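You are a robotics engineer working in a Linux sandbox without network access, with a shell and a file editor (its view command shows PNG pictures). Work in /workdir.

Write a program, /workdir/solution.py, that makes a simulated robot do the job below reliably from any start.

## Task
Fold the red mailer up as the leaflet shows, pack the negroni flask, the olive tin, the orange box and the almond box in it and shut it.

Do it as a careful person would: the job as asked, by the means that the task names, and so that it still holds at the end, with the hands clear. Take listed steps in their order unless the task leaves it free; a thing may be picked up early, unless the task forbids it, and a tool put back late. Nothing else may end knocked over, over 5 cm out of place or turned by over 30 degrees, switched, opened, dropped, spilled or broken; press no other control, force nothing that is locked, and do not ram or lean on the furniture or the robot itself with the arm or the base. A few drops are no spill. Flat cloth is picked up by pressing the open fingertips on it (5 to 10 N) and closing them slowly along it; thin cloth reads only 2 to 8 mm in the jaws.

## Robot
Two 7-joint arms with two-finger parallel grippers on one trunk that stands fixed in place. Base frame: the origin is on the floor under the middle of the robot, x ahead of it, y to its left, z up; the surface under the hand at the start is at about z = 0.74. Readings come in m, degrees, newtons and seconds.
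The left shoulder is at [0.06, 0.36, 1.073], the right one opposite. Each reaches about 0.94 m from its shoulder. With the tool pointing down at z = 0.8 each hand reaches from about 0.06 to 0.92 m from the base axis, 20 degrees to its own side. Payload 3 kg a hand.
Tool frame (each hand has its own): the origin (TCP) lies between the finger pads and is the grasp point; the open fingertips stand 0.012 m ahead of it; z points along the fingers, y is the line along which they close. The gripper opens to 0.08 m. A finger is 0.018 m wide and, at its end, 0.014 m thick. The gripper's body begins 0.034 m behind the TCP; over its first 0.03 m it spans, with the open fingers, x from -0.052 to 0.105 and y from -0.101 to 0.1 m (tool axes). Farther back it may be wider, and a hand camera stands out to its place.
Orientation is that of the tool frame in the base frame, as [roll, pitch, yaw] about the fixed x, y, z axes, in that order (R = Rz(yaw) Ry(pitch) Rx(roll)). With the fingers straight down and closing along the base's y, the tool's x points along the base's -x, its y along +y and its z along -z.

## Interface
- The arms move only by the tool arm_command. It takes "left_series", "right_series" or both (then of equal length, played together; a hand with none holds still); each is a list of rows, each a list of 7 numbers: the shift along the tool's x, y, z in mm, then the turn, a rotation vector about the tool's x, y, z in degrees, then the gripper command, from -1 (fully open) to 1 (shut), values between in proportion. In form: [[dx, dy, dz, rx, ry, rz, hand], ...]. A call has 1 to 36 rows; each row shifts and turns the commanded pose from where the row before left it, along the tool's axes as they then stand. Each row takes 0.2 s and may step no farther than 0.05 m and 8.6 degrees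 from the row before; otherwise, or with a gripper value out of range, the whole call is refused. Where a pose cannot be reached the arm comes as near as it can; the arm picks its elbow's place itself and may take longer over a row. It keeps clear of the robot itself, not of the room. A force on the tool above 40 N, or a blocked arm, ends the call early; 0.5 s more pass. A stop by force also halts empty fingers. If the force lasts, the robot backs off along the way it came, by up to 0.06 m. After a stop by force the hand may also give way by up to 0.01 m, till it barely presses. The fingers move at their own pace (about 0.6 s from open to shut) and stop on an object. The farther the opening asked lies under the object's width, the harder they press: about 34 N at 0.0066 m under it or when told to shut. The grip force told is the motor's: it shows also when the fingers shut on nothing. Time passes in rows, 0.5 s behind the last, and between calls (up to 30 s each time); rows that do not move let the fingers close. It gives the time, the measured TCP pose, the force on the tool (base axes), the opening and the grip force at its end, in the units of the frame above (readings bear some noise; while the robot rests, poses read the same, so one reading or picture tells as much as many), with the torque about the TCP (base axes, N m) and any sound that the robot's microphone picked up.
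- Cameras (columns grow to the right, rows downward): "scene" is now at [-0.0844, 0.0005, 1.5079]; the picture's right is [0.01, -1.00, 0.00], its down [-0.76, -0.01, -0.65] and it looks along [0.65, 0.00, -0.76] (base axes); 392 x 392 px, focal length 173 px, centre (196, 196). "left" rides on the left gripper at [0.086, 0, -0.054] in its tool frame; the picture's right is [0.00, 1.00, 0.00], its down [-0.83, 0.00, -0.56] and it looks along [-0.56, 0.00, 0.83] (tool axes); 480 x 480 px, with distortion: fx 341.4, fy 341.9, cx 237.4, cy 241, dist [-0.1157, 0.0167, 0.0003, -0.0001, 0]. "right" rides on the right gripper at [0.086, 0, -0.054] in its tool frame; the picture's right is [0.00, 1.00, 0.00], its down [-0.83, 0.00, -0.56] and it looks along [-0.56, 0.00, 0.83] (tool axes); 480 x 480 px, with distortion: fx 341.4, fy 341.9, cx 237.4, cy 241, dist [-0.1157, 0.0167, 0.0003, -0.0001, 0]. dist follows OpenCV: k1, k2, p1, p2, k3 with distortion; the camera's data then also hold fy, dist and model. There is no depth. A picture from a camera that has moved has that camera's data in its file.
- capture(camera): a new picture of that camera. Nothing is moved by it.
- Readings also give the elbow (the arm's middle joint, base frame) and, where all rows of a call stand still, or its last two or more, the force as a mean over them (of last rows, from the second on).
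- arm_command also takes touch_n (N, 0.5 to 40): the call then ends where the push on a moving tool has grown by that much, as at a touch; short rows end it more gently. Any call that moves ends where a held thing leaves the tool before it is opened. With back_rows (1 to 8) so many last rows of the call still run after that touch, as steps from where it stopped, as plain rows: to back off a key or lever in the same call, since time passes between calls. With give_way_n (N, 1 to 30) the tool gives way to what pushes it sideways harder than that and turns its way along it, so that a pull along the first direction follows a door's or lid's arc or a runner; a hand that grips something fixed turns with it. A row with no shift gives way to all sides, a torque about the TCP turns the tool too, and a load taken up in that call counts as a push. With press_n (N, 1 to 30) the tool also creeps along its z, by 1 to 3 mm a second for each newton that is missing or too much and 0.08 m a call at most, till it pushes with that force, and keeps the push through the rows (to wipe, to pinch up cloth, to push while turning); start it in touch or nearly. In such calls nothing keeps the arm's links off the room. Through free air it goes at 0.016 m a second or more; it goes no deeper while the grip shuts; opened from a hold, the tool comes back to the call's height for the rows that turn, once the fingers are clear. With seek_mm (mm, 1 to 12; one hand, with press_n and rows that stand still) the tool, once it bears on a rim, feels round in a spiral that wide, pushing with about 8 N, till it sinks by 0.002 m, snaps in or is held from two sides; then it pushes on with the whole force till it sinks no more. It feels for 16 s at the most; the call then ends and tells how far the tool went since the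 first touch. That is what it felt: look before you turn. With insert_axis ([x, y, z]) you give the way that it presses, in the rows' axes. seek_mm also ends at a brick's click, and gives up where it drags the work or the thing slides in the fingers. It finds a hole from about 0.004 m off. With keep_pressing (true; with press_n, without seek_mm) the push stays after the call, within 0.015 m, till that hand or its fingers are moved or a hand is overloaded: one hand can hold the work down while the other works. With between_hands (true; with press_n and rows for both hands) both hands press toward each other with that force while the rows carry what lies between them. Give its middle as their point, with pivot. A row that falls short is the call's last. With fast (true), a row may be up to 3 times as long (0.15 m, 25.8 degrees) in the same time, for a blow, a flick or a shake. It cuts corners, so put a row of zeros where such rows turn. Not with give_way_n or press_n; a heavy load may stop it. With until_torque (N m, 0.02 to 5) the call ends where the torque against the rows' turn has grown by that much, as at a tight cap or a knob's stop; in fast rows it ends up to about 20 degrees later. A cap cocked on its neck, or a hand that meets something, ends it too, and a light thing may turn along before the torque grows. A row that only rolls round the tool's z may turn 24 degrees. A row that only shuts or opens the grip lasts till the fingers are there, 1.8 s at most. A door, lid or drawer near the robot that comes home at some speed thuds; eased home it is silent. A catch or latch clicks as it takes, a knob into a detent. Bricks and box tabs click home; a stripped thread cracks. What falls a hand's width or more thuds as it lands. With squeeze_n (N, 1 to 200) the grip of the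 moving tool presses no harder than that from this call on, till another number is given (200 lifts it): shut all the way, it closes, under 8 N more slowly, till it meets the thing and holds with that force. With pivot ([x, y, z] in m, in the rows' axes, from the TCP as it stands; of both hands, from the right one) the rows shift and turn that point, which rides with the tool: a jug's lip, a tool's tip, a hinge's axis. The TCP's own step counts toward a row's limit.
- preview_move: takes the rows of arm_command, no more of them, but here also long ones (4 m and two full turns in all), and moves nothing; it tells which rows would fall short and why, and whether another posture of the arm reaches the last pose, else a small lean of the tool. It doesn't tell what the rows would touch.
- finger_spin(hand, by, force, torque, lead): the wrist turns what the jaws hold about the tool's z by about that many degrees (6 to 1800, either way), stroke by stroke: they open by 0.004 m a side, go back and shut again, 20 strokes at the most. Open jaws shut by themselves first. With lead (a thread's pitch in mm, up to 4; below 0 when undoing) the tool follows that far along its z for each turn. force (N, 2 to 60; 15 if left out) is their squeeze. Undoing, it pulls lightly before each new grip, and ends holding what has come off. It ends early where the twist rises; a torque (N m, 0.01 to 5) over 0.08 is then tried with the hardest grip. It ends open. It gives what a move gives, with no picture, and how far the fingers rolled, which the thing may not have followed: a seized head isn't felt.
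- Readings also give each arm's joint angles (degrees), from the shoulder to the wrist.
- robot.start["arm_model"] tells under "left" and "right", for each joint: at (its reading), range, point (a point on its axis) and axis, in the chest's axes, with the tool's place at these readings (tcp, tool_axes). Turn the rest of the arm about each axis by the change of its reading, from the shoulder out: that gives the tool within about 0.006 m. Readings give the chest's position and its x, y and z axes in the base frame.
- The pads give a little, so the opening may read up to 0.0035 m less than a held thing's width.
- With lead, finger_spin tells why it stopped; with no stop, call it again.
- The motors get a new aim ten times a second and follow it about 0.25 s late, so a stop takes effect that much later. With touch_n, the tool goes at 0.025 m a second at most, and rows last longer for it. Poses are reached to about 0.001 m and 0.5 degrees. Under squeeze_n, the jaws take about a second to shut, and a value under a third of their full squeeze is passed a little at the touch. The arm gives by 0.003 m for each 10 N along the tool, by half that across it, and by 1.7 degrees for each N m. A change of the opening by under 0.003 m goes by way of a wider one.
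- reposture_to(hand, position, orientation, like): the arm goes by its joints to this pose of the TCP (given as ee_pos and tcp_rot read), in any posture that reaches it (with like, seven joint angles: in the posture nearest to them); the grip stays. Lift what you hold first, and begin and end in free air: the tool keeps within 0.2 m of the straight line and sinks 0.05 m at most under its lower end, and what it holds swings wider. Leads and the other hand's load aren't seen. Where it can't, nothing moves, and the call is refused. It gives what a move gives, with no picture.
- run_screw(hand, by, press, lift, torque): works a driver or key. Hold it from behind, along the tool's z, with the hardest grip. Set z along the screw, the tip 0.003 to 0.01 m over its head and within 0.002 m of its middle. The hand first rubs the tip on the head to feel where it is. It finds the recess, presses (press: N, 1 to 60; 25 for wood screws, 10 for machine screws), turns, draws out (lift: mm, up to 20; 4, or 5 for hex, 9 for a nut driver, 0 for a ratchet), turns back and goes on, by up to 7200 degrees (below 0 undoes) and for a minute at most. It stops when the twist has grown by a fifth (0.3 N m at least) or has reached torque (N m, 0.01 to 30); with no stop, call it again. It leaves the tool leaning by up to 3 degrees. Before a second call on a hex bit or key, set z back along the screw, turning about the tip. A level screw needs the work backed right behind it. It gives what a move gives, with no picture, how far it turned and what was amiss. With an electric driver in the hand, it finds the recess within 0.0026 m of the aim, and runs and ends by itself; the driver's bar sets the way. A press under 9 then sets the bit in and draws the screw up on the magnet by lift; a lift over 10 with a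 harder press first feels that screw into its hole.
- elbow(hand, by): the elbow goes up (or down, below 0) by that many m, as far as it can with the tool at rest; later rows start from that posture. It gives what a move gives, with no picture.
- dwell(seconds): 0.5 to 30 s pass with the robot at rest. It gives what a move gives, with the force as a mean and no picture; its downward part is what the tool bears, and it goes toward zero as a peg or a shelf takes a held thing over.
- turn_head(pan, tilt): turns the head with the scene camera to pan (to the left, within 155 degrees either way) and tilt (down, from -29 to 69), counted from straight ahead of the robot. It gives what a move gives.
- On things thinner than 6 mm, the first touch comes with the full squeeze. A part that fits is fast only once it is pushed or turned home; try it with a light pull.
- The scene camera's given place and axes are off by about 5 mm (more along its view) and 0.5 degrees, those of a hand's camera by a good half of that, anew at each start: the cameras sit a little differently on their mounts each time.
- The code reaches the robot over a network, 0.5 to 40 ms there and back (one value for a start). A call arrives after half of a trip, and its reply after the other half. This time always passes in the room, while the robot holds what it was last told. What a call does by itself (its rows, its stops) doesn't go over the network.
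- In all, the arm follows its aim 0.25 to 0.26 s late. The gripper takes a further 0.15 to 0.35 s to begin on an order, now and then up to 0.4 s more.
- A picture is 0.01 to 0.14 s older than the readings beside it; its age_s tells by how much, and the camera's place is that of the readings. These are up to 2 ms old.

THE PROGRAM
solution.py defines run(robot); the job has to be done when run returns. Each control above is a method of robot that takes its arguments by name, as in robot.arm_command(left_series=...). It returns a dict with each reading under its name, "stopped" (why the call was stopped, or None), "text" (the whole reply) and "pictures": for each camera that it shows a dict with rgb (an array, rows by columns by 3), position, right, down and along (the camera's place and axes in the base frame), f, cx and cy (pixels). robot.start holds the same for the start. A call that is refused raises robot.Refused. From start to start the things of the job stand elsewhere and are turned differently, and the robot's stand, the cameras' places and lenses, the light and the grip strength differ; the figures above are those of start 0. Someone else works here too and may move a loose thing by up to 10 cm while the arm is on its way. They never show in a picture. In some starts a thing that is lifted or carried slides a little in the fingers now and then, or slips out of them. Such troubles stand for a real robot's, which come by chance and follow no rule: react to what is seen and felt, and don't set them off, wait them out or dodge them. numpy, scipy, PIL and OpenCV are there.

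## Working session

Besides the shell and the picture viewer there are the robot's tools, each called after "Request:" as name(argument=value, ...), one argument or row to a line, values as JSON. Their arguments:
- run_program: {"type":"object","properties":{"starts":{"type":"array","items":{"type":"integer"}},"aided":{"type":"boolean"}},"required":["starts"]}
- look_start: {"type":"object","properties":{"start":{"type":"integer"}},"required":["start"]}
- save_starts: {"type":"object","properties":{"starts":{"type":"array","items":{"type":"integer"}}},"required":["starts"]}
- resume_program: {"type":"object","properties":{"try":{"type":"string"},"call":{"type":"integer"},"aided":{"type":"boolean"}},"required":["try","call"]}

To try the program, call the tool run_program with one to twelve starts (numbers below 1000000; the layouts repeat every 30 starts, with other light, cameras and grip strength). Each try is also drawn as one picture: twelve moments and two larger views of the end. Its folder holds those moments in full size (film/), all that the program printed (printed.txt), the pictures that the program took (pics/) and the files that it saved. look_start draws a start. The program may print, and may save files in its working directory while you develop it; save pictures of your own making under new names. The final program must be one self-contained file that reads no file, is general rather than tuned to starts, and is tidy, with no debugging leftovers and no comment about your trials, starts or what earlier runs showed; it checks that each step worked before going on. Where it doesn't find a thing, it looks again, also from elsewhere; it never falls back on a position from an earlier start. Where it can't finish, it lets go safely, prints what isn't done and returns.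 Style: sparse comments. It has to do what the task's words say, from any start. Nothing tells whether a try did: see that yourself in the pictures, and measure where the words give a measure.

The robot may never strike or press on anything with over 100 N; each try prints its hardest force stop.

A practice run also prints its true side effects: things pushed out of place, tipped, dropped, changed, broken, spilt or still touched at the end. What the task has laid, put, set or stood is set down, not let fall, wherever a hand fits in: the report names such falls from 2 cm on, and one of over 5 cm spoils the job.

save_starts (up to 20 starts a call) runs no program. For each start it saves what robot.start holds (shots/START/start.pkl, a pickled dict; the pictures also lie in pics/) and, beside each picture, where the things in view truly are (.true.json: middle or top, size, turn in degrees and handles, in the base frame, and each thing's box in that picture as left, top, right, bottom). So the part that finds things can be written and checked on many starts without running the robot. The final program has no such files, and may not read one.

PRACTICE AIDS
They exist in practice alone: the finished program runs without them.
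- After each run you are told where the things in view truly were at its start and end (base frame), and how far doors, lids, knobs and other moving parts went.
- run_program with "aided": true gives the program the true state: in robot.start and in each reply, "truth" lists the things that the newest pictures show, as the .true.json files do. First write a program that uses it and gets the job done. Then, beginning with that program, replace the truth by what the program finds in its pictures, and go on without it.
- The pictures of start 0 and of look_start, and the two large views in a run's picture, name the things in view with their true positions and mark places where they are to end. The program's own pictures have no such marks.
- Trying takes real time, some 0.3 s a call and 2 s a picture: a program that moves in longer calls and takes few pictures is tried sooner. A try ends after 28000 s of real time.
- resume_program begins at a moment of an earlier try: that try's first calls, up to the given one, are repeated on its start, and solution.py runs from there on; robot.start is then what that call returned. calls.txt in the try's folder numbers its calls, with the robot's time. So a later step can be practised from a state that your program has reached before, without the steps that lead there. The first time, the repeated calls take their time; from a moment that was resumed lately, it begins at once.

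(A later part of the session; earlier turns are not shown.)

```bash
            return from_side(-1, x, 57.5, z, 75, opening)

        def bend(angle, above=0):
            out, y = lid_flap_grip(angle, 52)
            return at(-66, y, 173 + out + above, tool(0), 52)

        arms.go("left", at(-220, -20, 160), at_wing(220, 40))
        arms.move(left=[at_wing(110, 40)], right=[at(150, 0, 255, tool(0), 52), bend(-20, 45), bend(-20)])
        arms.go("left", at_wing(110, 12), jaws(0), *PAUSE, at_wing(110, 0, 126.5))
        arms.go("right", *map(bend, arc(-20, 112, 6.5)))
        arms.go("right", *map(bend, arc(112, 40, 12)), bend(40, 45), at(200, -20, 250))
        arms.go("left", at_wing(110, 40), *PAUSE, at_wing(220, 40))
        self.folds["tuck"] = 55

    def fold_wing(self, hand):
        """The other hand holds the mailer down by its contents meanwhile."""
        arms, m, other = self.arms, SIDE[hand], OTHER[hand]

        def reach(x, y, opening=54):
            return from_side(m, x, y, 116, 70, opening)

        def bend(angle):
            out, y = lid_flap_grip(angle, 54)
            return reach(90 + out, y)

        arms.move(**{other: [at(-200 * m, -70, 150, tool(270, 25), 0), at(-34 * m, -45, 110), at(-34 * m, -15, 56)],
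                     hand: [at(220 * m, -20, 160), reach(220, 30), reach(190, 112)]})
        arms.go(other, at(-34 * m, -15, 38), step=3, touch_n=4)
        arms.bear_down(other, 14, 5)
        arms.go(hand, bend(-20))
        arms.go(hand, *map(bend, arc(-20, 95, 7)))
        arms.go(hand, reach(56, 56), step=5)
        arms.go(hand, reach(56, 56, 30), *PAUSE, jaws(0), *PAUSE, *PAUSE)
        doubled = arms.opening(hand) > 4.5
        arms.go(hand, reach(56, 56, 70), *PAUSE, reach(130, 56, 70), reach(220, 30, 70))
        self.ease_off(other, 12)
        arms.go(other, at(-34 * m, -45, 110), at(-200 * m, -70, 150))
        if not doubled:
            raise Failed(f"the lid's {hand} wing didn't fold")
        self.folds[hand + " wing"] = 93

    def fold_lid_flaps(self):
        self.fold_tuck()
        self.look_at_box("back")
        self.fold_wing("right")
        self.fold_wing("left")
        self.look_at_box("back")

    def shut(self):
        arms = self.arms
        above = astride_tuck(0)[0]
        arms.move(left=[at(-160, -30, 235, *astride_tuck(0)[1:]), at(*(above + 55 * UP))],
                  right=[at(220, -20, 160), from_side(1, 220, 30, 90, 65, 0), from_side(1, 170, 90, 50, 65, 0),
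                         from_side(1, 85, 90, 45, 65, 0)])
        arms.move(left=[at(*(above + 45 * UP))], right=[at(85, 77, 45)], step=6)
        arms.go("left", astride_tuck(0), step=5)
        arms.go("left", *map(astride_tuck, arc(0, 78, 2.5)))
        arms.go("left", jaws(80), *PAUSE)
        arms.shift("left", 0, 0, -12, step=2)
        arms.bear_down("left", 14, 16)
        home = arms.place("left")[2] < 56.5
        self.ease_off("left", 75)
        arms.go("right", at(85, 90, 45), at(220, 90, 60))
        arms.go("left", at(-135, -65, 150))
        self.folds.update(back=90, lid=90, tuck=90)
        self.look_at_box("lid")
        if not home or self.folds["lid"] < 85:
            raise Failed("the lid doesn't stay shut")

    def let_go(self):
        arms = self.arms
        arms.frame = ROOM
        for hand in HANDS:
            try:
                arms.renew_aim(hand)
                if any(self.holds(hand, name) for name in self.things) and arms.aims[hand][2] == 0:
                    self.set_down(hand, 8, arms.opening(hand) + 8)
                arms.go(hand, jaws(min(80, arms.opening(hand) + 20)), *PAUSE)
                place, R = arms.aim(hand)
                arms.go(hand, at(*(place - 90 * R[:, 2])), step=5, touch_n=10)
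            except (Failed, self.robot.Refused) as error:
                print(f"The {hand} hand could not back off: {error}")


def run(robot):
    job = Job(robot)
    steps = job.steps()
    for i, (_, step) in enumerate(steps):
        try:
            step()
        except (Failed, robot.Refused) as error:
            job.let_go()
            print(f"Stopped: {error}. Not done: {'; '.join(name for name, _ in steps[i:])}.")
            return
    print("The mailer is folded, packed and shut.")
E
cat > dev/hook.py <<'E'


# ======== DEV HOOK
import pickle, sys, time
np.set_printoptions(suppress=True, linewidth=250)
_H=dict(n=0,saves={},job=None,truth=None,t0=time.time())
def _log(*a):
    with open('trace.txt','a') as f: f.write(re.sub(r'\[ ','[',re.sub(r' +',' ',' '.join(str(x) for x in a)))+'\n')
def _T():
    return {t['name'].replace('red mailer ',''):t for t in _H['truth'] or []}
def _where():
    f=sys._getframe(); out=[]
    while f:
        if isinstance(f.f_locals.get('self'),Job) and f.f_code.co_name[0] not in '_<': out.append(f'{f.f_code.co_name}:{f.f_lineno}')
        f=f.f_back
    return '<'.join(out[:2]) if out and out[0].split(':')[0] in ('hold_flat','ease_off','rise','set_down') else out[0] if out else '-'
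class _Robot:
    def __init__(s,r): s.r=r; s.start=r.start; s.Refused=r.Refused; _H['truth']=r.start.get('truth')
    def __getattr__(s,name):
        def call(**k):
            q=getattr(s.r,name)(**k); _H['n']+=1; _H['truth']=q.get('truth') or _H['truth']; job=_H['job']
            if name in ('capture','preview_move'): return q
            A=job.arms; old=A.state; A.state=q; T=_T(); m=T.get('red mailer'); ab=lambda n:''.join(w[0] for w in n.split())
            hs=[h for h in HANDS if h+'_series' in k or k.get('hand')==h or np.linalg.norm(A.force(h))>3]
            t=' '.join(f"{h[0].upper()}{np.round(A.place(h)).astype(int)}F{np.round(A.force(h)).astype(int)}w{A.opening(h):.0f}" for h in hs)
            b=f"box{np.round(to_local(A.frame,np.array(m['centre'])*1000-[0,0,741])).astype(int)}{wrap(m['yaw']-A.frame[2]):+.0f}t{m['tilt']}" if m else ''
            a=' '.join(f"{ab(n)}={t['now']:.0f}" for n,t in sorted(T.items()) if 'now' in t and abs(t['now']-_H.setdefault('ang',{}).get(n,0))>2.5 and not _H['ang'].update({n:t['now']}))
            _log(_H['n'],_where(),t,b,a,*[l for l in q['text'].split('\n') if l.startswith('heard') or 'short' in l],('STOP '+q['stopped'][:90]) if q['stopped'] and 'as much' not in q['stopped'] else '')
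            with open('joints.txt','a') as f: f.write(f"{_H['n']} {q['clock']:.0f}s {np.round(q['left_joint angles']).astype(int)} {np.round(q['right_joint angles']).astype(int)}\n")
            A.state=old; return q
        return call
_fit=fit_mailer
def fit_mailer(views,pose,folds,loose=(),**k):
    r=_fit(views,pose,folds,loose,**k); m=_T().get('red mailer')
    e=f"err{np.round(to_local(r[0],np.array(m['centre'])*1000-[0,0,741])[:2],1)}{wrap(m['yaw']-r[0][2]):+.1f}" if m else np.round(r[0],1)
    _log('  FIT',_H['n'],f'q={r[2]:.2f}',e,{n:round(r[1][n]) for n in loose},np.round(np.r_[views[0].mount,views[-1].mount],1) if k.get('calibrate') else '')
    _H.setdefault('fits',[]).append(dict(n=_H['n'],k=len(views),pose=pose,folds=dict(folds),loose=loose,r=r,mounts={v.hand:v.mount for v in views},white={v.hand:v.white for v in views},truth=_T())); pickle.dump(_H['fits'],open('fits.pkl','wb'))
    return r
_find=find_thing
def find_thing(views,name,*a):
    r=_find(views,name,*a); t=_T().get(name)
    _log('  FIND',_H['n'],name,None if r is None else np.round(r),f"true {np.round(np.array(t['centre'])*1000-[0,0,740])} {t['yaw']} t{t['tilt']}" if t else ''); return r
def _save(job,i):
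    _H['saves'][i]=dict(n=_H['n'],job={k:v for k,v in job.__dict__.items() if k not in('robot','arms')},aims=job.arms.aims,frame=job.arms.frame)
    pickle.dump(_H['saves'],open('state.pkl','wb'))
def run(robot):
    robot=_Robot(robot); job=_H['job']=Job(robot); first=0
    if RESUME:
        first,s=pickle.loads(bytes.fromhex(RESUME)); job.__dict__.update(s['job']); job.arms.aims=s['aims']; job.arms.frame=s['frame']; _H['n']=s['n']
    for i,(name,step) in list(enumerate(job.steps()))[first:LAST+1]:
        if SCENE and i>1: robot.capture(camera='scene')
        _save(job,i); _log('== STEP',i,name,'call',_H['n'],f"real {time.time()-_H['t0']:.0f}s robot {job.arms.state['clock']:.0f}s")
        try: step()
        except (Failed,robot.Refused) as e:
            _log('== FAILED',e); print('FAILED',name,e); robot.capture(camera='scene'); job.look(); job.let_go(); return
    _save(job,LAST+1); _log('== DONE call',_H['n'],f"real {time.time()-_H['t0']:.0f}s robot {job.arms.state['clock']:.0f}s")
E
cat > dev/b <<'E'
#!/bin/bash
# b [last step] [run step]   builds the dev solution; "b final" builds the plain one
cd /workdir; cat src/[a-e]_*.py > solution.py
[ "$1" = final ] && exit
cat dev/hook.py >> solution.py
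echo "LAST=${1:-99}; SCENE=${SCENE:-1}; RESUME=None" >> solution.py
if [ -n "$2" ]; then python3 -c "
import pickle,glob,sys
s=pickle.load(open(glob.glob('runs/$2*/state.pkl')[0],'rb'))[$3]; print('resume at call',s['n'],file=sys.stderr)
print('RESUME=%r'%pickle.dumps(($3,s)).hex())" >> solution.py; fi
python3 -c "exec(open('solution.py').read())"
E
cat > dev/tr <<'E'
#!/bin/bash
# tr RUNPREFIX [from] [to]
cd /workdir; for d in runs/$1*; do echo "# $d"; awk -v a=${2:-0} -v b=${3:-99999} '{n=($1=="FIT"||$1=="FIND")?$2:$1} /^==/{print;next} n+0>=a&&n+0<=b' $d/trace.txt; done
E
chmod +x dev/b dev/tr; dev/b
```

```text
0 | neg 1.3(1,-0,2) 1.3(4,2,1) | oli 1.4(-1,-2,2) 2.3(-1,-1,-0) 1.2(-2,-1,-0) | ora BAD5.4 0.9(-0,-0,-0) BAD5.5 | alm 1.5(-1,-0,-0) 1.3(-0,1,0) 
15 | neg 1.2(2,-1,-1) BAD6.4 1.2(2,-1,-0) 1.6(2,-1,-1) 1.6(2,0,-0) | oli 2.2(-0,1,0) 2.9(-1,1,3) 3.1(-2,2,3) | ora BAD5.0 0.9(-1,0,-0) BAD4.7 BAD6.0 | alm 1.0(1,0,-0) 0.8(1,1,-0) 4.9(-2,0,-6) 
17 | neg 1.7(2,-2,1) 1.7(2,-2,0) 2.3(3,2,-2) 1.6(2,-1,-1) 1.3(2,-1,-1) 2.4(3,2,-2) | oli 1.8(-1,-1,-0) 1.4(-1,-1,-0) 1.8(0,0,-1) | ora BAD5.9 BAD6.0 BAD7.1 BAD6.1 | alm 1.3(2,-0,1) 
2 | neg 1.0(0,-0,0) 0.9(1,-1,0) 1.0(1,-0,1) 1.3(2,-1,-0) | oli 1.5(0,-0,-1) 1.4(0,0,-1) 1.8(2,-1,-1) 1.2(1,0,1) 1.4(0,-1,-0) | ora BAD5.2 0.9(-1,2,2) BAD5.2 BAD5.0 2.6(-2,2,3) | alm 1.3(-0,2,1) 
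21 | neg 1.3(2,-1,-0) 1.1(2,-0,-0) 1.1(2,-0,-1) 1.2(3,-1,-1) 2.0(3,-2,-2) | oli 1.5(2,1,-1) 1.3(1,1,-1) 1.4(1,0,1) | ora BAD5.7 BAD5.6 0.9(1,0,0) BAD4.9 | alm 1.1(1,1,0) 
22 | neg 1.2(1,-1,-0) BAD5.4 | oli 1.4(1,0,0) 2.8(0,-1,1) 2.9(-4,0,-0) 1.3(-0,-1,-0) | ora BAD5.1 BAD7.4 0.8(1,-1,0) 1.0(1,-1,1) | alm 
26 | neg 1.7(1,1,2) 2.9(4,0,-0) | oli 1.4(1,-2,-0) 1.4(1,0,-1) 2.0(1,-0,-0) 1.4(0,-1,-1) 1.2(-0,-1,1) 1.5(1,-0,-1) | ora 1.1(-1,1,1) BAD6.9 | alm 1.4(-0,-3,-0) 0.8(-1,-1,-0) 
4 | neg 1.5(1,0,2) 1.2(-0,0,1) | oli 1.6(-0,-1,2) | ora 0.8(0,-1,-0) BAD5.0 0.8(1,-3,-1) BAD4.9 1.5(1,-1,-0) | alm 1.3(-1,0,-1) 2.0(-0,2,-2) 1.2(-1,2,-1) 0.7(-2,1,-0) 0.5(-2,-1,-0) 
7 | neg 1.4(2,-1,0) 1.2(2,-2,-0) 1.2(2,-1,-0) 1.6(2,-1,0) | oli 1.5(-1,-0,-0) 1.4(-2,-0,-0) 1.7(-0,-0,1) 1.2(-1,0,1) 1.2(-1,0,0) | ora BAD5.9 1.1(-0,-2,-1) BAD5.7 BAD5.0 | alm 1.2(1,-0,0) 0.9(1,-0,0) 
8 | neg 1.3(1,-1,-1) 1.5(1,0,-0) 2.4(6,-2,4) 1.3(1,1,-0) 1.2(-1,-0,1) | oli 1.7(1,2,1) 2.1(-2,-2,-2) | ora BAD5.5 BAD5.7 1.1(1,-1,-1) BAD5.2 | alm 1.3(0,-0,0) 
real	0m43.942s
user	0m52.460s
sys	0m1.102s
```

```bash
cd /workdir && wc -l src/*.py && cat src/a_head.py src/b_shapes.py
```

```text
   64 src/a_head.py
   72 src/b_shapes.py
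  261 src/c_vision.py
  172 src/d_arms.py
  684 src/e_job.py
 1253 total
"""Folds the red mailer, packs the four things in it and shuts it.

Lengths are in mm, angles in degrees, heights count from the table top. A hand's
place is the point midway between its fingertips. A pose on the table is (x, y, yaw).
The mailer's own frame lies in the middle of its base, with Y toward the lid.
"""
import itertools
import re

import cv2
import numpy as np
from scipy.optimize import least_squares
from scipy.spatial.transform import Rotation

TABLE_Z = 740.0
HANDS = ("left", "right")
SIDE = {"left": -1, "right": 1}
ROOM = (0.0, 0.0, 0.0)


class Failed(Exception):
    pass


def sind(a):
    return np.sin(np.radians(a))


def cosd(a):
    return np.cos(np.radians(a))


def wrap(a, half=180):
    return (a + half) % (2 * half) - half


def turning(vector):
    return Rotation.from_rotvec(np.radians(vector)).as_matrix()


def rx(a):
    return turning([a, 0, 0])


def ry(a):
    return turning([0, a, 0])


def rz(a):
    return turning([0, 0, a])


def to_room(pose, points):
    return np.asarray(points, float) @ rz(pose[2]).T + [pose[0], pose[1], 0]


def to_local(pose, points):
    return (np.asarray(points, float) - [pose[0], pose[1], 0]) @ rz(pose[2])


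def arc(start, end, step):
    return np.linspace(start, end, int(abs(end - start) / step) + 2)[1:]


# ---------------------------------------------------------------- shapes

CARD = 3.0

# length, width, height
THINGS = {
    "negroni flask": (95, 44, 19),
    "olive tin": (70, 46, 19),
    "orange box": (70, 46, 18),
    "almond box": (68, 44, 20),
}


def rectangle(x0, x1, y0, y1):
    return [(x0, y0), (x1, y0), (x1, y1), (x0, y1)]


def mailer_panels():
    """name: (parent, a point of the crease, the way it extends from there, outline)"""
    tuck = [(81.5, 232), (81.5, 263), (79, 273), (71.5, 280.3), (61.5, 283)]
    ear = [(95, 62), (148.6, 62), (148.6, 99), (125, 113.5), (95, 113.5)]
    wing = [(87, 119.5), (100, 123.7), (110, 131.3), (120, 142.7), (128, 154), (135.5, 168),
            (135.5, 207), (87, 224)]
    panels = {
        "base": (None, None, None, rectangle(-98.3, 98.3, -59, 59)),
        "front": ("base", (0, -59), (0, -1), rectangle(-95, 95, -117, -59)),
        "back": ("base", (0, 59), (0, 1), rectangle(-95, 95, 59, 117.7)),
        "lid": ("back", (0, 117.7), (0, 1), rectangle(-87, 87, 117.7, 232)),
        "tuck": ("lid", (0, 232), (0, 1), tuck + [(-x, y) for x, y in tuck[::-1]]),
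    }
    for hand, m in SIDE.items():
        for name, parent, crease, outline in (
            ("front ear", "front", 95, [(x, -y) for x, y in ear]),
            ("back ear", "back", 95, ear),
            ("wing", "lid", 87, wing),
            ("outer", "base", 98.3, rectangle(98.3, 157.5, -59, 59)),
            ("top", hand + " outer", 157.5, rectangle(157.5, 164, -56, 56)),
            ("inner", hand + " top", 164, [(164, -56), (219.5, -52), (219.5, 52), (164, 56)]),
        ):
            panels[f"{hand} {name}"] = (parent, (m * crease, 0), (m, 0),
                                        [(m * x, y) for x, y in outline])
    return panels


PANELS = mailer_panels()


def prism(outline, z0, z1):
    return np.array([(x, y, z) for z in (z0, z1) for x, y in outline], float)


def mailer_solids(pose, folds):
    placed, solids = {None: (rz(pose[2]), np.array([pose[0], pose[1], 0]))}, []
    for name, (parent, crease, way, outline) in PANELS.items():
        R, t = placed[parent]
        if folds.get(name):
            Q = turning(np.array([way[1], -way[0], 0]) * folds[name])
            c = np.array([*crease, CARD / 2])
            R, t = R @ Q, t + R @ (c - Q @ c)
        placed[name] = R, t
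        solids.append(prism(outline, 0, CARD) @ R.T + t)
    return solids


def thing_corners(name):
    length, width, height = THINGS[name]
    if name != "negroni flask":
        return prism(rectangle(-length / 2, length / 2, -width / 2, width / 2), 0, height)
    return np.vstack([prism(rectangle(-length / 2, 27, -width / 2, width / 2), 2, height - 2),
                      prism(rectangle(35, length / 2, -7, 7), 5, height - 5)])
```

```bash
cd /workdir && cat src/c_vision.py
```

```text
# ---------------------------------------------------------------- vision

class View:
    """A hand camera's picture, with its colours taken relative to the table's."""

    def __init__(self, hand, picture, opening, white=None):
        self.hand = hand
        self.position = np.array(picture["position"]) * 1000 - [0, 0, TABLE_Z]
        self.axes = np.array([picture[k] for k in ("right", "down", "along")])
        self.focal = np.array([picture["f"], picture.get("fy", picture["f"])])
        self.middle = np.array([picture["cx"], picture["cy"]])
        self.dist = np.array(picture.get("dist", np.zeros(5)), float)
        self.mount = np.zeros(6)
        rgb = cv2.GaussianBlur(np.asarray(picture["rgb"], np.float32), (0, 0), 0.9)
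        self.white = table_colour(rgb) if white is None else white
        self.rgb = rgb / self.white
        self.light = np.log(self.rgb.mean(2) + 6)
        r, g, b = np.log(self.rgb + 5).transpose(2, 0, 1)
        self.warm, self.cool = r - g, b - g
        self.red = np.clip(0.6 * self.warm + np.minimum(self.cool + 0.1, 0), 0, 0.45)
        rows, columns = np.mgrid[:rgb.shape[0], :rgb.shape[1]]
        below = rows - self.middle[1] - 0.25 * self.focal[1]
        beside = np.abs(columns - self.middle[0]) - 58 - 1.7 * opening
        self.clear = np.float32((below < 0) | (beside > 0.68 * below))

    def camera(self, mount=None):
        mount = self.mount if mount is None else mount
        return self.position + mount[:3] @ self.axes, turning(mount[3:]) @ self.axes

    def project(self, points, mount=None):
        position, axes = self.camera(mount)
        p = (points - position) @ axes.T
        q = np.clip(p[..., :2] / np.maximum(p[..., 2:], 1), -1.6, 1.6)
        k1, k2, p1, p2, k3 = self.dist
        r2 = (q * q).sum(-1, keepdims=True)
        skew = r2 * [p2, p1] + 2 * q * (q @ [p2, p1])[..., None]
        return (q * (1 + r2 * (k1 + r2 * (k2 + r2 * k3))) + skew) * self.focal + self.middle

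    def on_plane(self, pixels, z):
        q = ((pixels - self.middle) / self.focal).reshape(-1, 1, 2)
        q = cv2.undistortPoints(q, np.eye(3), self.dist)[:, 0]
        position, axes = self.camera()
        rays = np.c_[q, np.ones(len(q))] @ axes
        return position + rays * (z - position[2]) / np.minimum(rays[:, 2:], -1e-3)

    def coloured(self, name):
        """About 1 at the rim of that thing and more on it. Shade tints the table yellow."""
        yellow = 0.5 * self.warm - 0.85 * self.cool
        pink = 0.85 * self.warm + 0.5 * self.cool
        return {"negroni flask": np.maximum(pink / 0.25, yellow / 0.42),
                "olive tin": np.minimum(-pink / 0.17, 2 - np.abs(yellow - 0.1) / 0.5),
                "orange box": np.minimum(yellow / 0.42, 2 - pink / 0.6),
                "almond box": -yellow / 0.3}[name]


def table_colour(rgb):
    pixels = rgb[::4, ::4].reshape(-1, 3)
    pixels = pixels[(pixels[:, 1] > np.percentile(pixels[:, 1], 60)) & (pixels.max(1) < 250)]
    return np.median(pixels / pixels[:, 1:2], 0).astype(np.float32)


def sample(image, pixels):
    flat = np.float32(pixels).reshape(-1, pixels.shape[-2], 2)
    values = cv2.remap(np.float32(image), flat, None, cv2.INTER_LINEAR)
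    return values.reshape(pixels.shape[:-1])


def ground(xs, ys, z=0.0):
    return np.stack(np.broadcast_arrays(xs[:, None], ys[None], z), -1)


def silhouette(view, solids):
    """Points round the solids' outline as (corner, corner, share), with outward normals."""
    cover = np.zeros(view.light.shape, np.uint8)
    marks, normals, first = [], [], 0
    for solid in solids:
        corners = view.project(solid)
        hull = cv2.convexHull(np.float32(corners), returnPoints=False)[:, 0]
        cv2.fillPoly(cover, [np.int32(corners[hull] * 16)], 1, shift=4)
        for i, j in zip(hull, np.roll(hull, -1)):
            along = corners[j] - corners[i]
            n = int(np.linalg.norm(along) / 6)
            marks += [(first + i, first + j, (k + 0.5) / n) for k in range(n)]
            normals += [np.array([along[1], -along[0]]) / np.linalg.norm(along) for _ in range(n)]
        first += len(solid)
    marks, normals = np.reshape(marks, (-1, 3)), np.reshape(normals, (-1, 2))
    if not len(marks):
        return marks, normals
    pixels = view.project(marked(np.vstack(solids), marks))
    around = pixels[:, None] + normals[:, None] * np.array([-6, 3.5, 7])[:, None]
    keep = (sample(cover, around)[:, 1:].max(1) < 0.5) & (sample(view.clear, around).min(1) > 0.9)
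    return marks[keep], normals[keep]


def marked(corners, marks):
    share = marks[:, 2:]
    return corners[marks[:, 0].astype(int)] * (1 - share) + corners[marks[:, 1].astype(int)] * share


def edge_offsets(view, pixels, normals, reach):
    """How far along each normal the red ends, and whether it does at all."""
    steps = np.arange(-reach - 3, reach + 3.1, 0.5)
    line = pixels[:, None] + normals[:, None] * steps[:, None]
    profile = sample(view.red, line)
    drop = profile[:, :-12] - profile[:, 12:]
    fine = np.maximum(profile[:, 4:-8] - profile[:, 8:-4], 0)
    offsets = steps[6:-6]
    usable = (drop > 0.15) & (profile[:, 12:] < 0.2) & (sample(view.clear, line)[:, 12:] > 0.9)
    score = fine * usable * (1 - 0.5 * np.abs(offsets) / reach)
    weight = fine ** 2 * (np.abs(offsets - offsets[score.argmax(1)][:, None]) < 1.6)
    return weight @ offsets / (weight.sum(1) + 1e-9), score.max(1) > 0.03


def fit_mailer(views, pose, folds, loose=(), calibrate=False, reaches=(16, 9, 5, 3)):
    """Moves the mailer's shape onto its outline in the pictures.

    Returns the pose, the folds with the loose ones measured, and the share of the outline
    that the pictures bear out. With calibrate, the views also learn their cameras' mounts.
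    """
    prior = np.array([*pose, *(folds.get(name, 0) for name in loose)], float)
    spread = np.array([30, 30, 10] + [8] * len(loose))
    n = len(prior)
    if calibrate:
        prior = np.r_[prior, np.zeros(12)]
        spread = np.r_[spread, np.tile([3, 3, 5, 0.3, 0.3, 0.3], 2)]

    def angles(values):
        return {**folds, **dict(zip(loose, values[3:n]))}

    def mount(view, values):
        return values[n:].reshape(2, 6)[HANDS.index(view.hand)] if calibrate else view.mount

    def misses(values):
        corners = np.vstack(mailer_solids(values[:3], angles(values)))
        return np.concatenate([[]] + [
            ((view.project(marked(corners, marks), mount(view, values)) - seen) * normals).sum(1)
            for view, marks, normals, seen in edges])

    def cost(values, scale):
        miss = misses(values)
        softened = np.sign(miss) * scale * np.sqrt(np.log1p((miss / scale) ** 2))
        return np.r_[softened, 1.5 * (values - prior) / spread]

    values = prior.copy()
    for reach in reaches:
        edges, expected = [], 0
        solids = mailer_solids(values[:3], angles(values))
        for view in views:
            marks, normals = silhouette(view, solids)
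            if len(marks):
                pixels = view.project(marked(np.vstack(solids), marks))
                offsets, found = edge_offsets(view, pixels, normals, reach)
                seen = pixels + normals * offsets[:, None]
                edges.append((view, marks[found], normals[found], seen[found]))
                expected += len(marks)
        values = least_squares(cost, values, args=(reach / 3,), x_scale=spread, max_nfev=8).x
        for view in views:
            view.mount = mount(view, values)
    return values[:3], angles(values), (np.abs(misses(values)) < 2).sum() / max(expected, 40)


def search_blank(views, cell=4.0, half=66):
    """The best match of the flat blank in the views, taken as seen from above."""
    xs, ys = np.arange(50, 1150, cell), np.arange(-800, 800, cell)
    votes = counts = 0
    for view in views:
        pixels = view.project(ground(xs, ys, CARD))
        seen = sample(view.clear, pixels)
        votes = votes + seen * (2 * sample(view.red > 0.24, pixels) - 1)
        counts = counts + seen
    red = np.float32(votes / np.maximum(counts, 1))
    best = (-np.inf, ROOM)
    for yaw in range(-180, 180, 4):
        stencil = np.zeros((2 * half + 1, 2 * half + 1), np.float32)
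        for *_, outline in PANELS.values():
            corners = (np.array(outline) - [0, 55]) @ rz(yaw)[:2, :2].T / cell + half
            cv2.fillPoly(stencil, [np.int32(corners[:, ::-1] * 16)], 1, shift=4)
        stencil = 1.5 * stencil - 0.5 * cv2.dilate(stencil, np.ones((7, 7)))
        _, score, _, (j, i) = cv2.minMaxLoc(cv2.matchTemplate(red, stencil, cv2.TM_CCORR))
        if score > best[0]:
            best = score, (*to_room((xs[i + half], ys[j + half], yaw), (0, -55, 0))[:2], yaw)
    return best[1]


def find_table(views):
    """The pose of the table's front edge at y = 0, and the table's span along that edge."""
    xs, ys = np.arange(200, 620, 1.0), np.arange(-480, 481, 6.0)
    points = []
    for view in views:
        pixels = view.project(ground(xs, ys))
        light = sample(view.light, pixels)
        usable = (sample(view.clear, pixels) > 0.99) & (sample(view.red > 0.24, pixels) < 0.01)
        rise = (light[6:] - light[:-6]) * (usable[6:] & usable[:-6])
        rise = cv2.blur(rise, (1, 5))
        points += [(xs[i + 3], y) for y, i, top in zip(ys, rise.argmax(0), rise.max(0)) if top > 0.15]
    if len(points) < 30:
        return None
    x, y = np.array(points).T
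    lines = [(at, slope) for slope in np.arange(-0.3, 0.3, 0.004) for at in (x - slope * y)[::4]]
    at, slope = max(lines, key=lambda line: (np.abs(x - line[0] - line[1] * y) < 4).sum())
    on = np.abs(x - at - slope * y) < 5
    if on.sum() < 30:
        return None
    slope, at = np.polyfit(y[on], x[on], 1)
    edge = (at, 0.0, -np.degrees(np.arctan(slope)))
    span = []
    for sign in (-1, 1):
        across = sign * np.arange(380, 760, 3.0)
        drops, counts = 0, 0
        for view in views:
            pixels = view.project(to_room(edge, ground(np.arange(20, 420, 5.0), across)))
            light, seen = sample(view.light, pixels), sample(view.clear, pixels) > 0.99
            seen = seen[:, 4:] & seen[:, :-4]
            drops = drops + (seen & (light[:, :-4] - light[:, 4:] > 0.15)).sum(0)
            counts = counts + seen.sum(0)
        ends = (counts < 20) | (drops > 0.6 * counts)
        span.append(across[2 + (ends.argmax() if ends.any() else len(ends) - 1)])
    return edge, span


def find_thing(views, name, hidden):
    """The pose of the thing where it lies on the table outside the hidden solids, or None."""
    corners = thing_corners(name)
    length, width, height = THINGS[name]
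    ways = np.array([(cosd(a), sind(a)) for a in range(0, 360, 10)]).T
    best = (2.8, None)
    for view, level in itertools.product(views, (0.7, 1, 1.4)):
        colour = np.float32(view.coloured(name))
        sharp = cv2.morphologyEx(colour, cv2.MORPH_GRADIENT, np.ones((5, 5))) > 0.45
        usable = sharp * cv2.erode(view.clear, np.ones((7, 7)), borderValue=0)
        mask = np.uint8(colour > level)
        for solid in hidden:
            hull = cv2.convexHull(np.int32(view.project(solid)))
            cv2.fillPoly(mask, [hull], 0)
            cv2.polylines(mask, [hull], True, 0, 7)
        mask = cv2.morphologyEx(mask, cv2.MORPH_CLOSE, np.ones((5, 5)))
        for contour in cv2.findContours(mask, cv2.RETR_EXTERNAL, cv2.CHAIN_APPROX_NONE)[0]:
            rim = np.float32(contour[:, 0])
            if cv2.contourArea(cv2.convexHull(rim)) < 250 or sample(usable, rim).mean() < 0.93:
                continue
            seen = view.on_plane(rim, height / 2)[:, :2]
            middle, sides, yaw = cv2.minAreaRect(np.float32(seen))
            if not (-25 < max(sides) - length < 30 and -10 < min(sides) - width < 30):
                continue
            extents = (seen @ ways).max(0)

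            def misses(values):
                outline = view.on_plane(view.project(to_room(values, corners)), height / 2)
                return np.r_[(outline[:, :2] @ ways).max(0) + values[3] - extents, 2 * values[3]]

            for turn in range(0, 360 if name == "negroni flask" else 180, 90):
                result = least_squares(misses, [*middle, yaw + turn, 0], diff_step=1e-4, max_nfev=12)
                label = view.project(to_room(result.x, prism(rectangle(-20, 4, -8, 8), height, height)))
                if name == "negroni flask" and sample(mask, label).mean() > 0.8:
                    continue
                miss = np.sqrt(np.mean(result.fun ** 2))
                if miss < best[0]:
                    best = miss, result.x[:3]
    return best[1]
```

```bash
cd /workdir && cat src/d_arms.py; cat dev/b dev/hook.py dev/tr
```

```text
# ---------------------------------------------------------------- arms

TIP = 12.0
DOWN = np.diag([-1.0, 1.0, -1.0])
UP = np.array([0.0, 0.0, 1.0])
OTHER = {"left": "right", "right": "left"}


def tool(azimuth, lean=0, toward=None):
    """Fingers down and the camera out toward azimuth; the hand then leans that or another way."""
    toward = azimuth if toward is None else toward
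    return rz(toward) @ ry(lean) @ rz(-toward) @ rz(azimuth + 180) @ DOWN


def at(x, y, z, orientation=None, opening=None):
    return np.array([x, y, z], float), orientation, opening


def jaws(opening):
    return None, None, opening


PAUSE = [jaws(None)] * 2


def lean_and_azimuth(hand, R):
    """Splits an orientation so that blending two of them keeps the wrist within its range."""
    axis = np.array([R[1, 2], -R[0, 2], 0])
    sine = np.linalg.norm(axis)
    lean = axis * np.degrees(np.arctan2(sine, -R[2, 2])) / max(sine, 1e-9)
    x = turning(-lean) @ R[:, 0]
    middle = 100 if hand == "left" else 260
    return np.array([*lean[:2], wrap(np.degrees(np.arctan2(x[1], x[0])) - middle) + middle])


def row_between(start, end):
    (p0, R0, _), (p1, R1, opening) = start, end
    shift = R0.T @ (p1 - TIP * R1[:, 2] - p0 + TIP * R0[:, 2])
    turn = np.degrees(Rotation.from_matrix(R0.T @ R1).as_rotvec())
    return [float(v) for v in (*shift, *turn, np.clip(1 - opening / 40, -1, 1))]


def rows_along(start, path):
    return [row_between(a, b) for a, b in zip([start] + path, path)]


class Arms:
    """Moves the hands through stations (place, orientation, opening), given in self.frame."""

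    def __init__(self, robot):
        self.robot, self.state, self.frame = robot, robot.start, ROOM
        self.aims = {hand: (*self.measured(hand), 80) for hand in HANDS}

    def measured(self, hand):
        R = Rotation.from_euler("xyz", self.state[hand + "_tcp_rot"], degrees=True).as_matrix()
        return np.array(self.state[hand + "_ee_pos"]) * 1000 - TABLE_Z * UP + TIP * R[:, 2], R

    def aim(self, hand):
        place, R, _ = self.aims[hand]
        return to_local(self.frame, place), rz(-self.frame[2]) @ R

    def place(self, hand):
        return to_local(self.frame, self.measured(hand)[0])

    def force(self, hand):
        return rz(-self.frame[2]) @ self.state[hand + "_contact_force"]

    def opening(self, hand):
        return self.state[hand + "_grip_width"] * 1000

    def clicked(self):
        return any(line.startswith("heard") and "click" in line
                   for line in self.state["text"].splitlines())

    def renew_aim(self, hand, loaded=True):
        """Takes the aim from the readings, allowing for how far the arm gives under load."""
        place, R = self.measured(hand)
        give = R @ ([0.15, 0.15, 0.3] * (R.T @ self.state[hand + "_contact_force"]))
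        self.aims[hand] = (place - give * loaded, R, self.aims[hand][2])

    def in_room(self, hand, way):
        place, R, opening = self.aims[hand]
        stations = []
        for new_place, new_R, new_opening in way:
            place = place if new_place is None else to_room(self.frame, new_place)
            R = R if new_R is None else rz(self.frame[2]) @ new_R
            opening = opening if new_opening is None else new_opening
            stations.append((place, R, opening))
        return stations

    def path(self, hand, stations, step, turn):
        path, start = [], self.aims[hand]
        for end in stations:
            a, b = lean_and_azimuth(hand, start[1]), lean_and_azimuth(hand, end[1])
            fewest = max(np.linalg.norm(end[0] - start[0]) / step, np.linalg.norm(b - a) / turn)
            for n in itertools.count(max(1, int(np.ceil(fewest - 1e-3)))):
                blend = [(start[0] + (end[0] - start[0]) * t, a + (b - a) * t)
                         for t in np.arange(1, n + 1) / n]
                piece = [(p, turning([c[0], c[1], 0]) @ tool(c[2]), end[2]) for p, c in blend]
                sizes = np.linalg.norm(np.array(rows_along(start, piece))[:, :6].reshape(n, 2, 3), axis=2)
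                if (sizes < [49.5, 8.5]).all():
                    break
            path += piece
            start = end
        return path

    def move(self, left=(), right=(), step=40, turn=8, carrying=False, **options):
        """Returns False where it ends early: at a touch, or when what it carries is lost."""
        ways = {hand: self.in_room(hand, way) for hand, way in zip(HANDS, (left, right)) if len(way)}
        moving = list(ways)
        while ways:
            paths = {hand: self.path(hand, way, step, turn) for hand, way in ways.items()}
            length = max(map(len, paths.values()))
            paths = {hand: path + path[-1:] * (length - len(path)) for hand, path in paths.items()}
            done = min(length, 36)
            series = {hand + "_series": rows_along(self.aims[hand], path[:done])
                      for hand, path in paths.items()}
            self.state = self.robot.arm_command(**series, **options)
            self.aims.update({hand: path[done - 1] for hand, path in paths.items()})
            stopped = self.state["stopped"]
            if stopped:
                touched, lost = "as much as was asked" in stopped, "left the tool" in stopped
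                for hand in paths if touched or lost else HANDS:
                    self.renew_aim(hand)
                if touched or (lost and carrying):
                    return False
                if not lost:
                    raise Failed(stopped)
                done = min(int(re.search(r"\d+", stopped)[0]), length - 1)
            ways = {hand: path[done:] for hand, path in paths.items() if path[done:]}
        for hand in moving:
            if "press_n" in options:
                self.renew_aim(hand)
            elif np.linalg.norm(self.measured(hand)[0] - self.aims[hand][0]) > 15:
                self.renew_aim(hand)
                raise Failed(f"the {hand} hand fell short of its aim")
            elif (np.linalg.norm(self.force(hand)) < 1.6
                  and np.linalg.norm(self.state[hand + "_moment"]) < 0.08):
                self.renew_aim(hand, loaded=False)
        return True

    def go(self, hand, *way, **options):
        return self.move(**{hand: way}, **options)

    def shift(self, hand, x, y, z, **options):
        return self.go(hand, at(*(self.aim(hand)[0] + [x, y, z])), **options)

    def reposture(self, hand, station):
        """Goes there by the joints, into a posture with the elbow up and the wrist straight."""
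        place, R, _ = self.in_room(hand, [station])[0]
        tcp = place - TIP * R[:, 2] + TABLE_Z * UP
        swing = -np.degrees(np.arctan2(tcp[1] + 360 * SIDE[hand], tcp[0] - 60))
        roll = np.clip(wrap(lean_and_azimuth(hand, R)[2] + swing - 135) - 45, -209, 119)
        self.state = self.robot.reposture_to(
            hand=hand, position=(tcp / 1000).tolist(),
            orientation=Rotation.from_matrix(R).as_euler("xyz", degrees=True).tolist(),
            like=[float(v) for v in (swing, 30, 0, 125, 0, 40, roll)])
        self.renew_aim(hand, loaded=False)
        if self.state["stopped"]:
            raise Failed(self.state["stopped"])

    def bear_down(self, hand, force, most):
        """Lowers the hand, by most mm at the most, till it presses with that force."""
        while most > 0 and self.force(hand)[2] < force - 1:
            sink = np.clip((force - self.force(hand)[2]) / 3.2, 0.5, min(3, max(most, 0.5)))
            self.go(hand, at(*(self.aim(hand)[0] - sink * UP)), jaws(None))
            most -= sink

    def wait(self, seconds):
        self.state = self.robot.dwell(seconds=seconds)


#!/bin/bash
# b [last step] [run step]   builds the dev solution; "b final" builds the plain one
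cd /workdir; cat src/[a-e]_*.py > solution.py
[ "$1" = final ] && exit
cat dev/hook.py >> solution.py
echo "LAST=${1:-99}; SCENE=${SCENE:-1}; RESUME=None" >> solution.py
if [ -n "$2" ]; then python3 -c "
import pickle,glob,sys
s=pickle.load(open(glob.glob('runs/$2*/state.pkl')[0],'rb'))[$3]; print('resume at call',s['n'],file=sys.stderr)
print('RESUME=%r'%pickle.dumps(($3,s)).hex())" >> solution.py; fi
python3 -c "exec(open('solution.py').read())"


# ======== DEV HOOK
import pickle, sys, time
np.set_printoptions(suppress=True, linewidth=250)
_H=dict(n=0,saves={},job=None,truth=None,t0=time.time())
def _log(*a):
    with open('trace.txt','a') as f: f.write(re.sub(r'\[ ','[',re.sub(r' +',' ',' '.join(str(x) for x in a)))+'\n')
def _T():
    return {t['name'].replace('red mailer ',''):t for t in _H['truth'] or []}
def _where():
    f=sys._getframe(); out=[]
    while f:
        if isinstance(f.f_locals.get('self'),Job) and f.f_code.co_name[0] not in '_<': out.append(f'{f.f_code.co_name}:{f.f_lineno}')
        f=f.f_back
    return '<'.join(out[:2]) if out and out[0].split(':')[0] in ('hold_flat','ease_off','rise','set_down') else out[0] if out else '-'
class _Robot:
    def __init__(s,r): s.r=r; s.start=r.start; s.Refused=r.Refused; _H['truth']=r.start.get('truth')
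    def __getattr__(s,name):
        def call(**k):
            q=getattr(s.r,name)(**k); _H['n']+=1; _H['truth']=q.get('truth') or _H['truth']; job=_H['job']
            if name in ('capture','preview_move'): return q
            A=job.arms; old=A.state; A.state=q; T=_T(); m=T.get('red mailer'); ab=lambda n:''.join(w[0] for w in n.split())
            hs=[h for h in HANDS if h+'_series' in k or k.get('hand')==h or np.linalg.norm(A.force(h))>3]
            t=' '.join(f"{h[0].upper()}{np.round(A.place(h)).astype(int)}F{np.round(A.force(h)).astype(int)}w{A.opening(h):.0f}" for h in hs)
            b=f"box{np.round(to_local(A.frame,np.array(m['centre'])*1000-[0,0,741])).astype(int)}{wrap(m['yaw']-A.frame[2]):+.0f}t{m['tilt']}" if m else ''
            a=' '.join(f"{ab(n)}={t['now']:.0f}" for n,t in sorted(T.items()) if 'now' in t and abs(t['now']-_H.setdefault('ang',{}).get(n,0))>2.5 and not _H['ang'].update({n:t['now']}))
            _log(_H['n'],_where(),t,b,a,*[l for l in q['text'].split('\n') if l.startswith('heard') or 'short' in l],('STOP '+q['stopped'][:90]) if q['stopped'] and 'as much' not in q['stopped'] else '')
            with open('joints.txt','a') as f: f.write(f"{_H['n']} {q['clock']:.0f}s {np.round(q['left_joint angles']).astype(int)} {np.round(q['right_joint angles']).astype(int)}\n")
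            A.state=old; return q
        return call
_fit=fit_mailer
def fit_mailer(views,pose,folds,loose=(),**k):
    r=_fit(views,pose,folds,loose,**k); m=_T().get('red mailer')
    e=f"err{np.round(to_local(r[0],np.array(m['centre'])*1000-[0,0,741])[:2],1)}{wrap(m['yaw']-r[0][2]):+.1f}" if m else np.round(r[0],1)
    _log('  FIT',_H['n'],f'q={r[2]:.2f}',e,{n:round(r[1][n]) for n in loose},np.round(np.r_[views[0].mount,views[-1].mount],1) if k.get('calibrate') else '')
    _H.setdefault('fits',[]).append(dict(n=_H['n'],k=len(views),pose=pose,folds=dict(folds),loose=loose,r=r,mounts={v.hand:v.mount for v in views},white={v.hand:v.white for v in views},truth=_T())); pickle.dump(_H['fits'],open('fits.pkl','wb'))
    return r
_find=find_thing
def find_thing(views,name,*a):
    r=_find(views,name,*a); t=_T().get(name)
    _log('  FIND',_H['n'],name,None if r is None else np.round(r),f"true {np.round(np.array(t['centre'])*1000-[0,0,740])} {t['yaw']} t{t['tilt']}" if t else ''); return r
def _save(job,i):
    _H['saves'][i]=dict(n=_H['n'],job={k:v for k,v in job.__dict__.items() if k not in('robot','arms')},aims=job.arms.aims,frame=job.arms.frame)
    pickle.dump(_H['saves'],open('state.pkl','wb'))
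def run(robot):
    robot=_Robot(robot); job=_H['job']=Job(robot); first=0
    if RESUME:
        first,s=pickle.loads(bytes.fromhex(RESUME)); job.__dict__.update(s['job']); job.arms.aims=s['aims']; job.arms.frame=s['frame']; _H['n']=s['n']
    for i,(name,step) in list(enumerate(job.steps()))[first:LAST+1]:
        if SCENE and i>1: robot.capture(camera='scene')
        _save(job,i); _log('== STEP',i,name,'call',_H['n'],f"real {time.time()-_H['t0']:.0f}s robot {job.arms.state['clock']:.0f}s")
        try: step()
        except (Failed,robot.Refused) as e:
            _log('== FAILED',e); print('FAILED',name,e); robot.capture(camera='scene'); job.look(); job.let_go(); return
    _save(job,LAST+1); _log('== DONE call',_H['n'],f"real {time.time()-_H['t0']:.0f}s robot {job.arms.state['clock']:.0f}s")
#!/bin/bash
# tr RUNPREFIX [from] [to]
cd /workdir; for d in runs/$1*; do echo "# $d"; awk -v a=${2:-0} -v b=${3:-99999} '{n=($1=="FIT"||$1=="FIND")?$2:$1} /^==/{print;next} n+0>=a&&n+0<=b' $d/trace.txt; done
```

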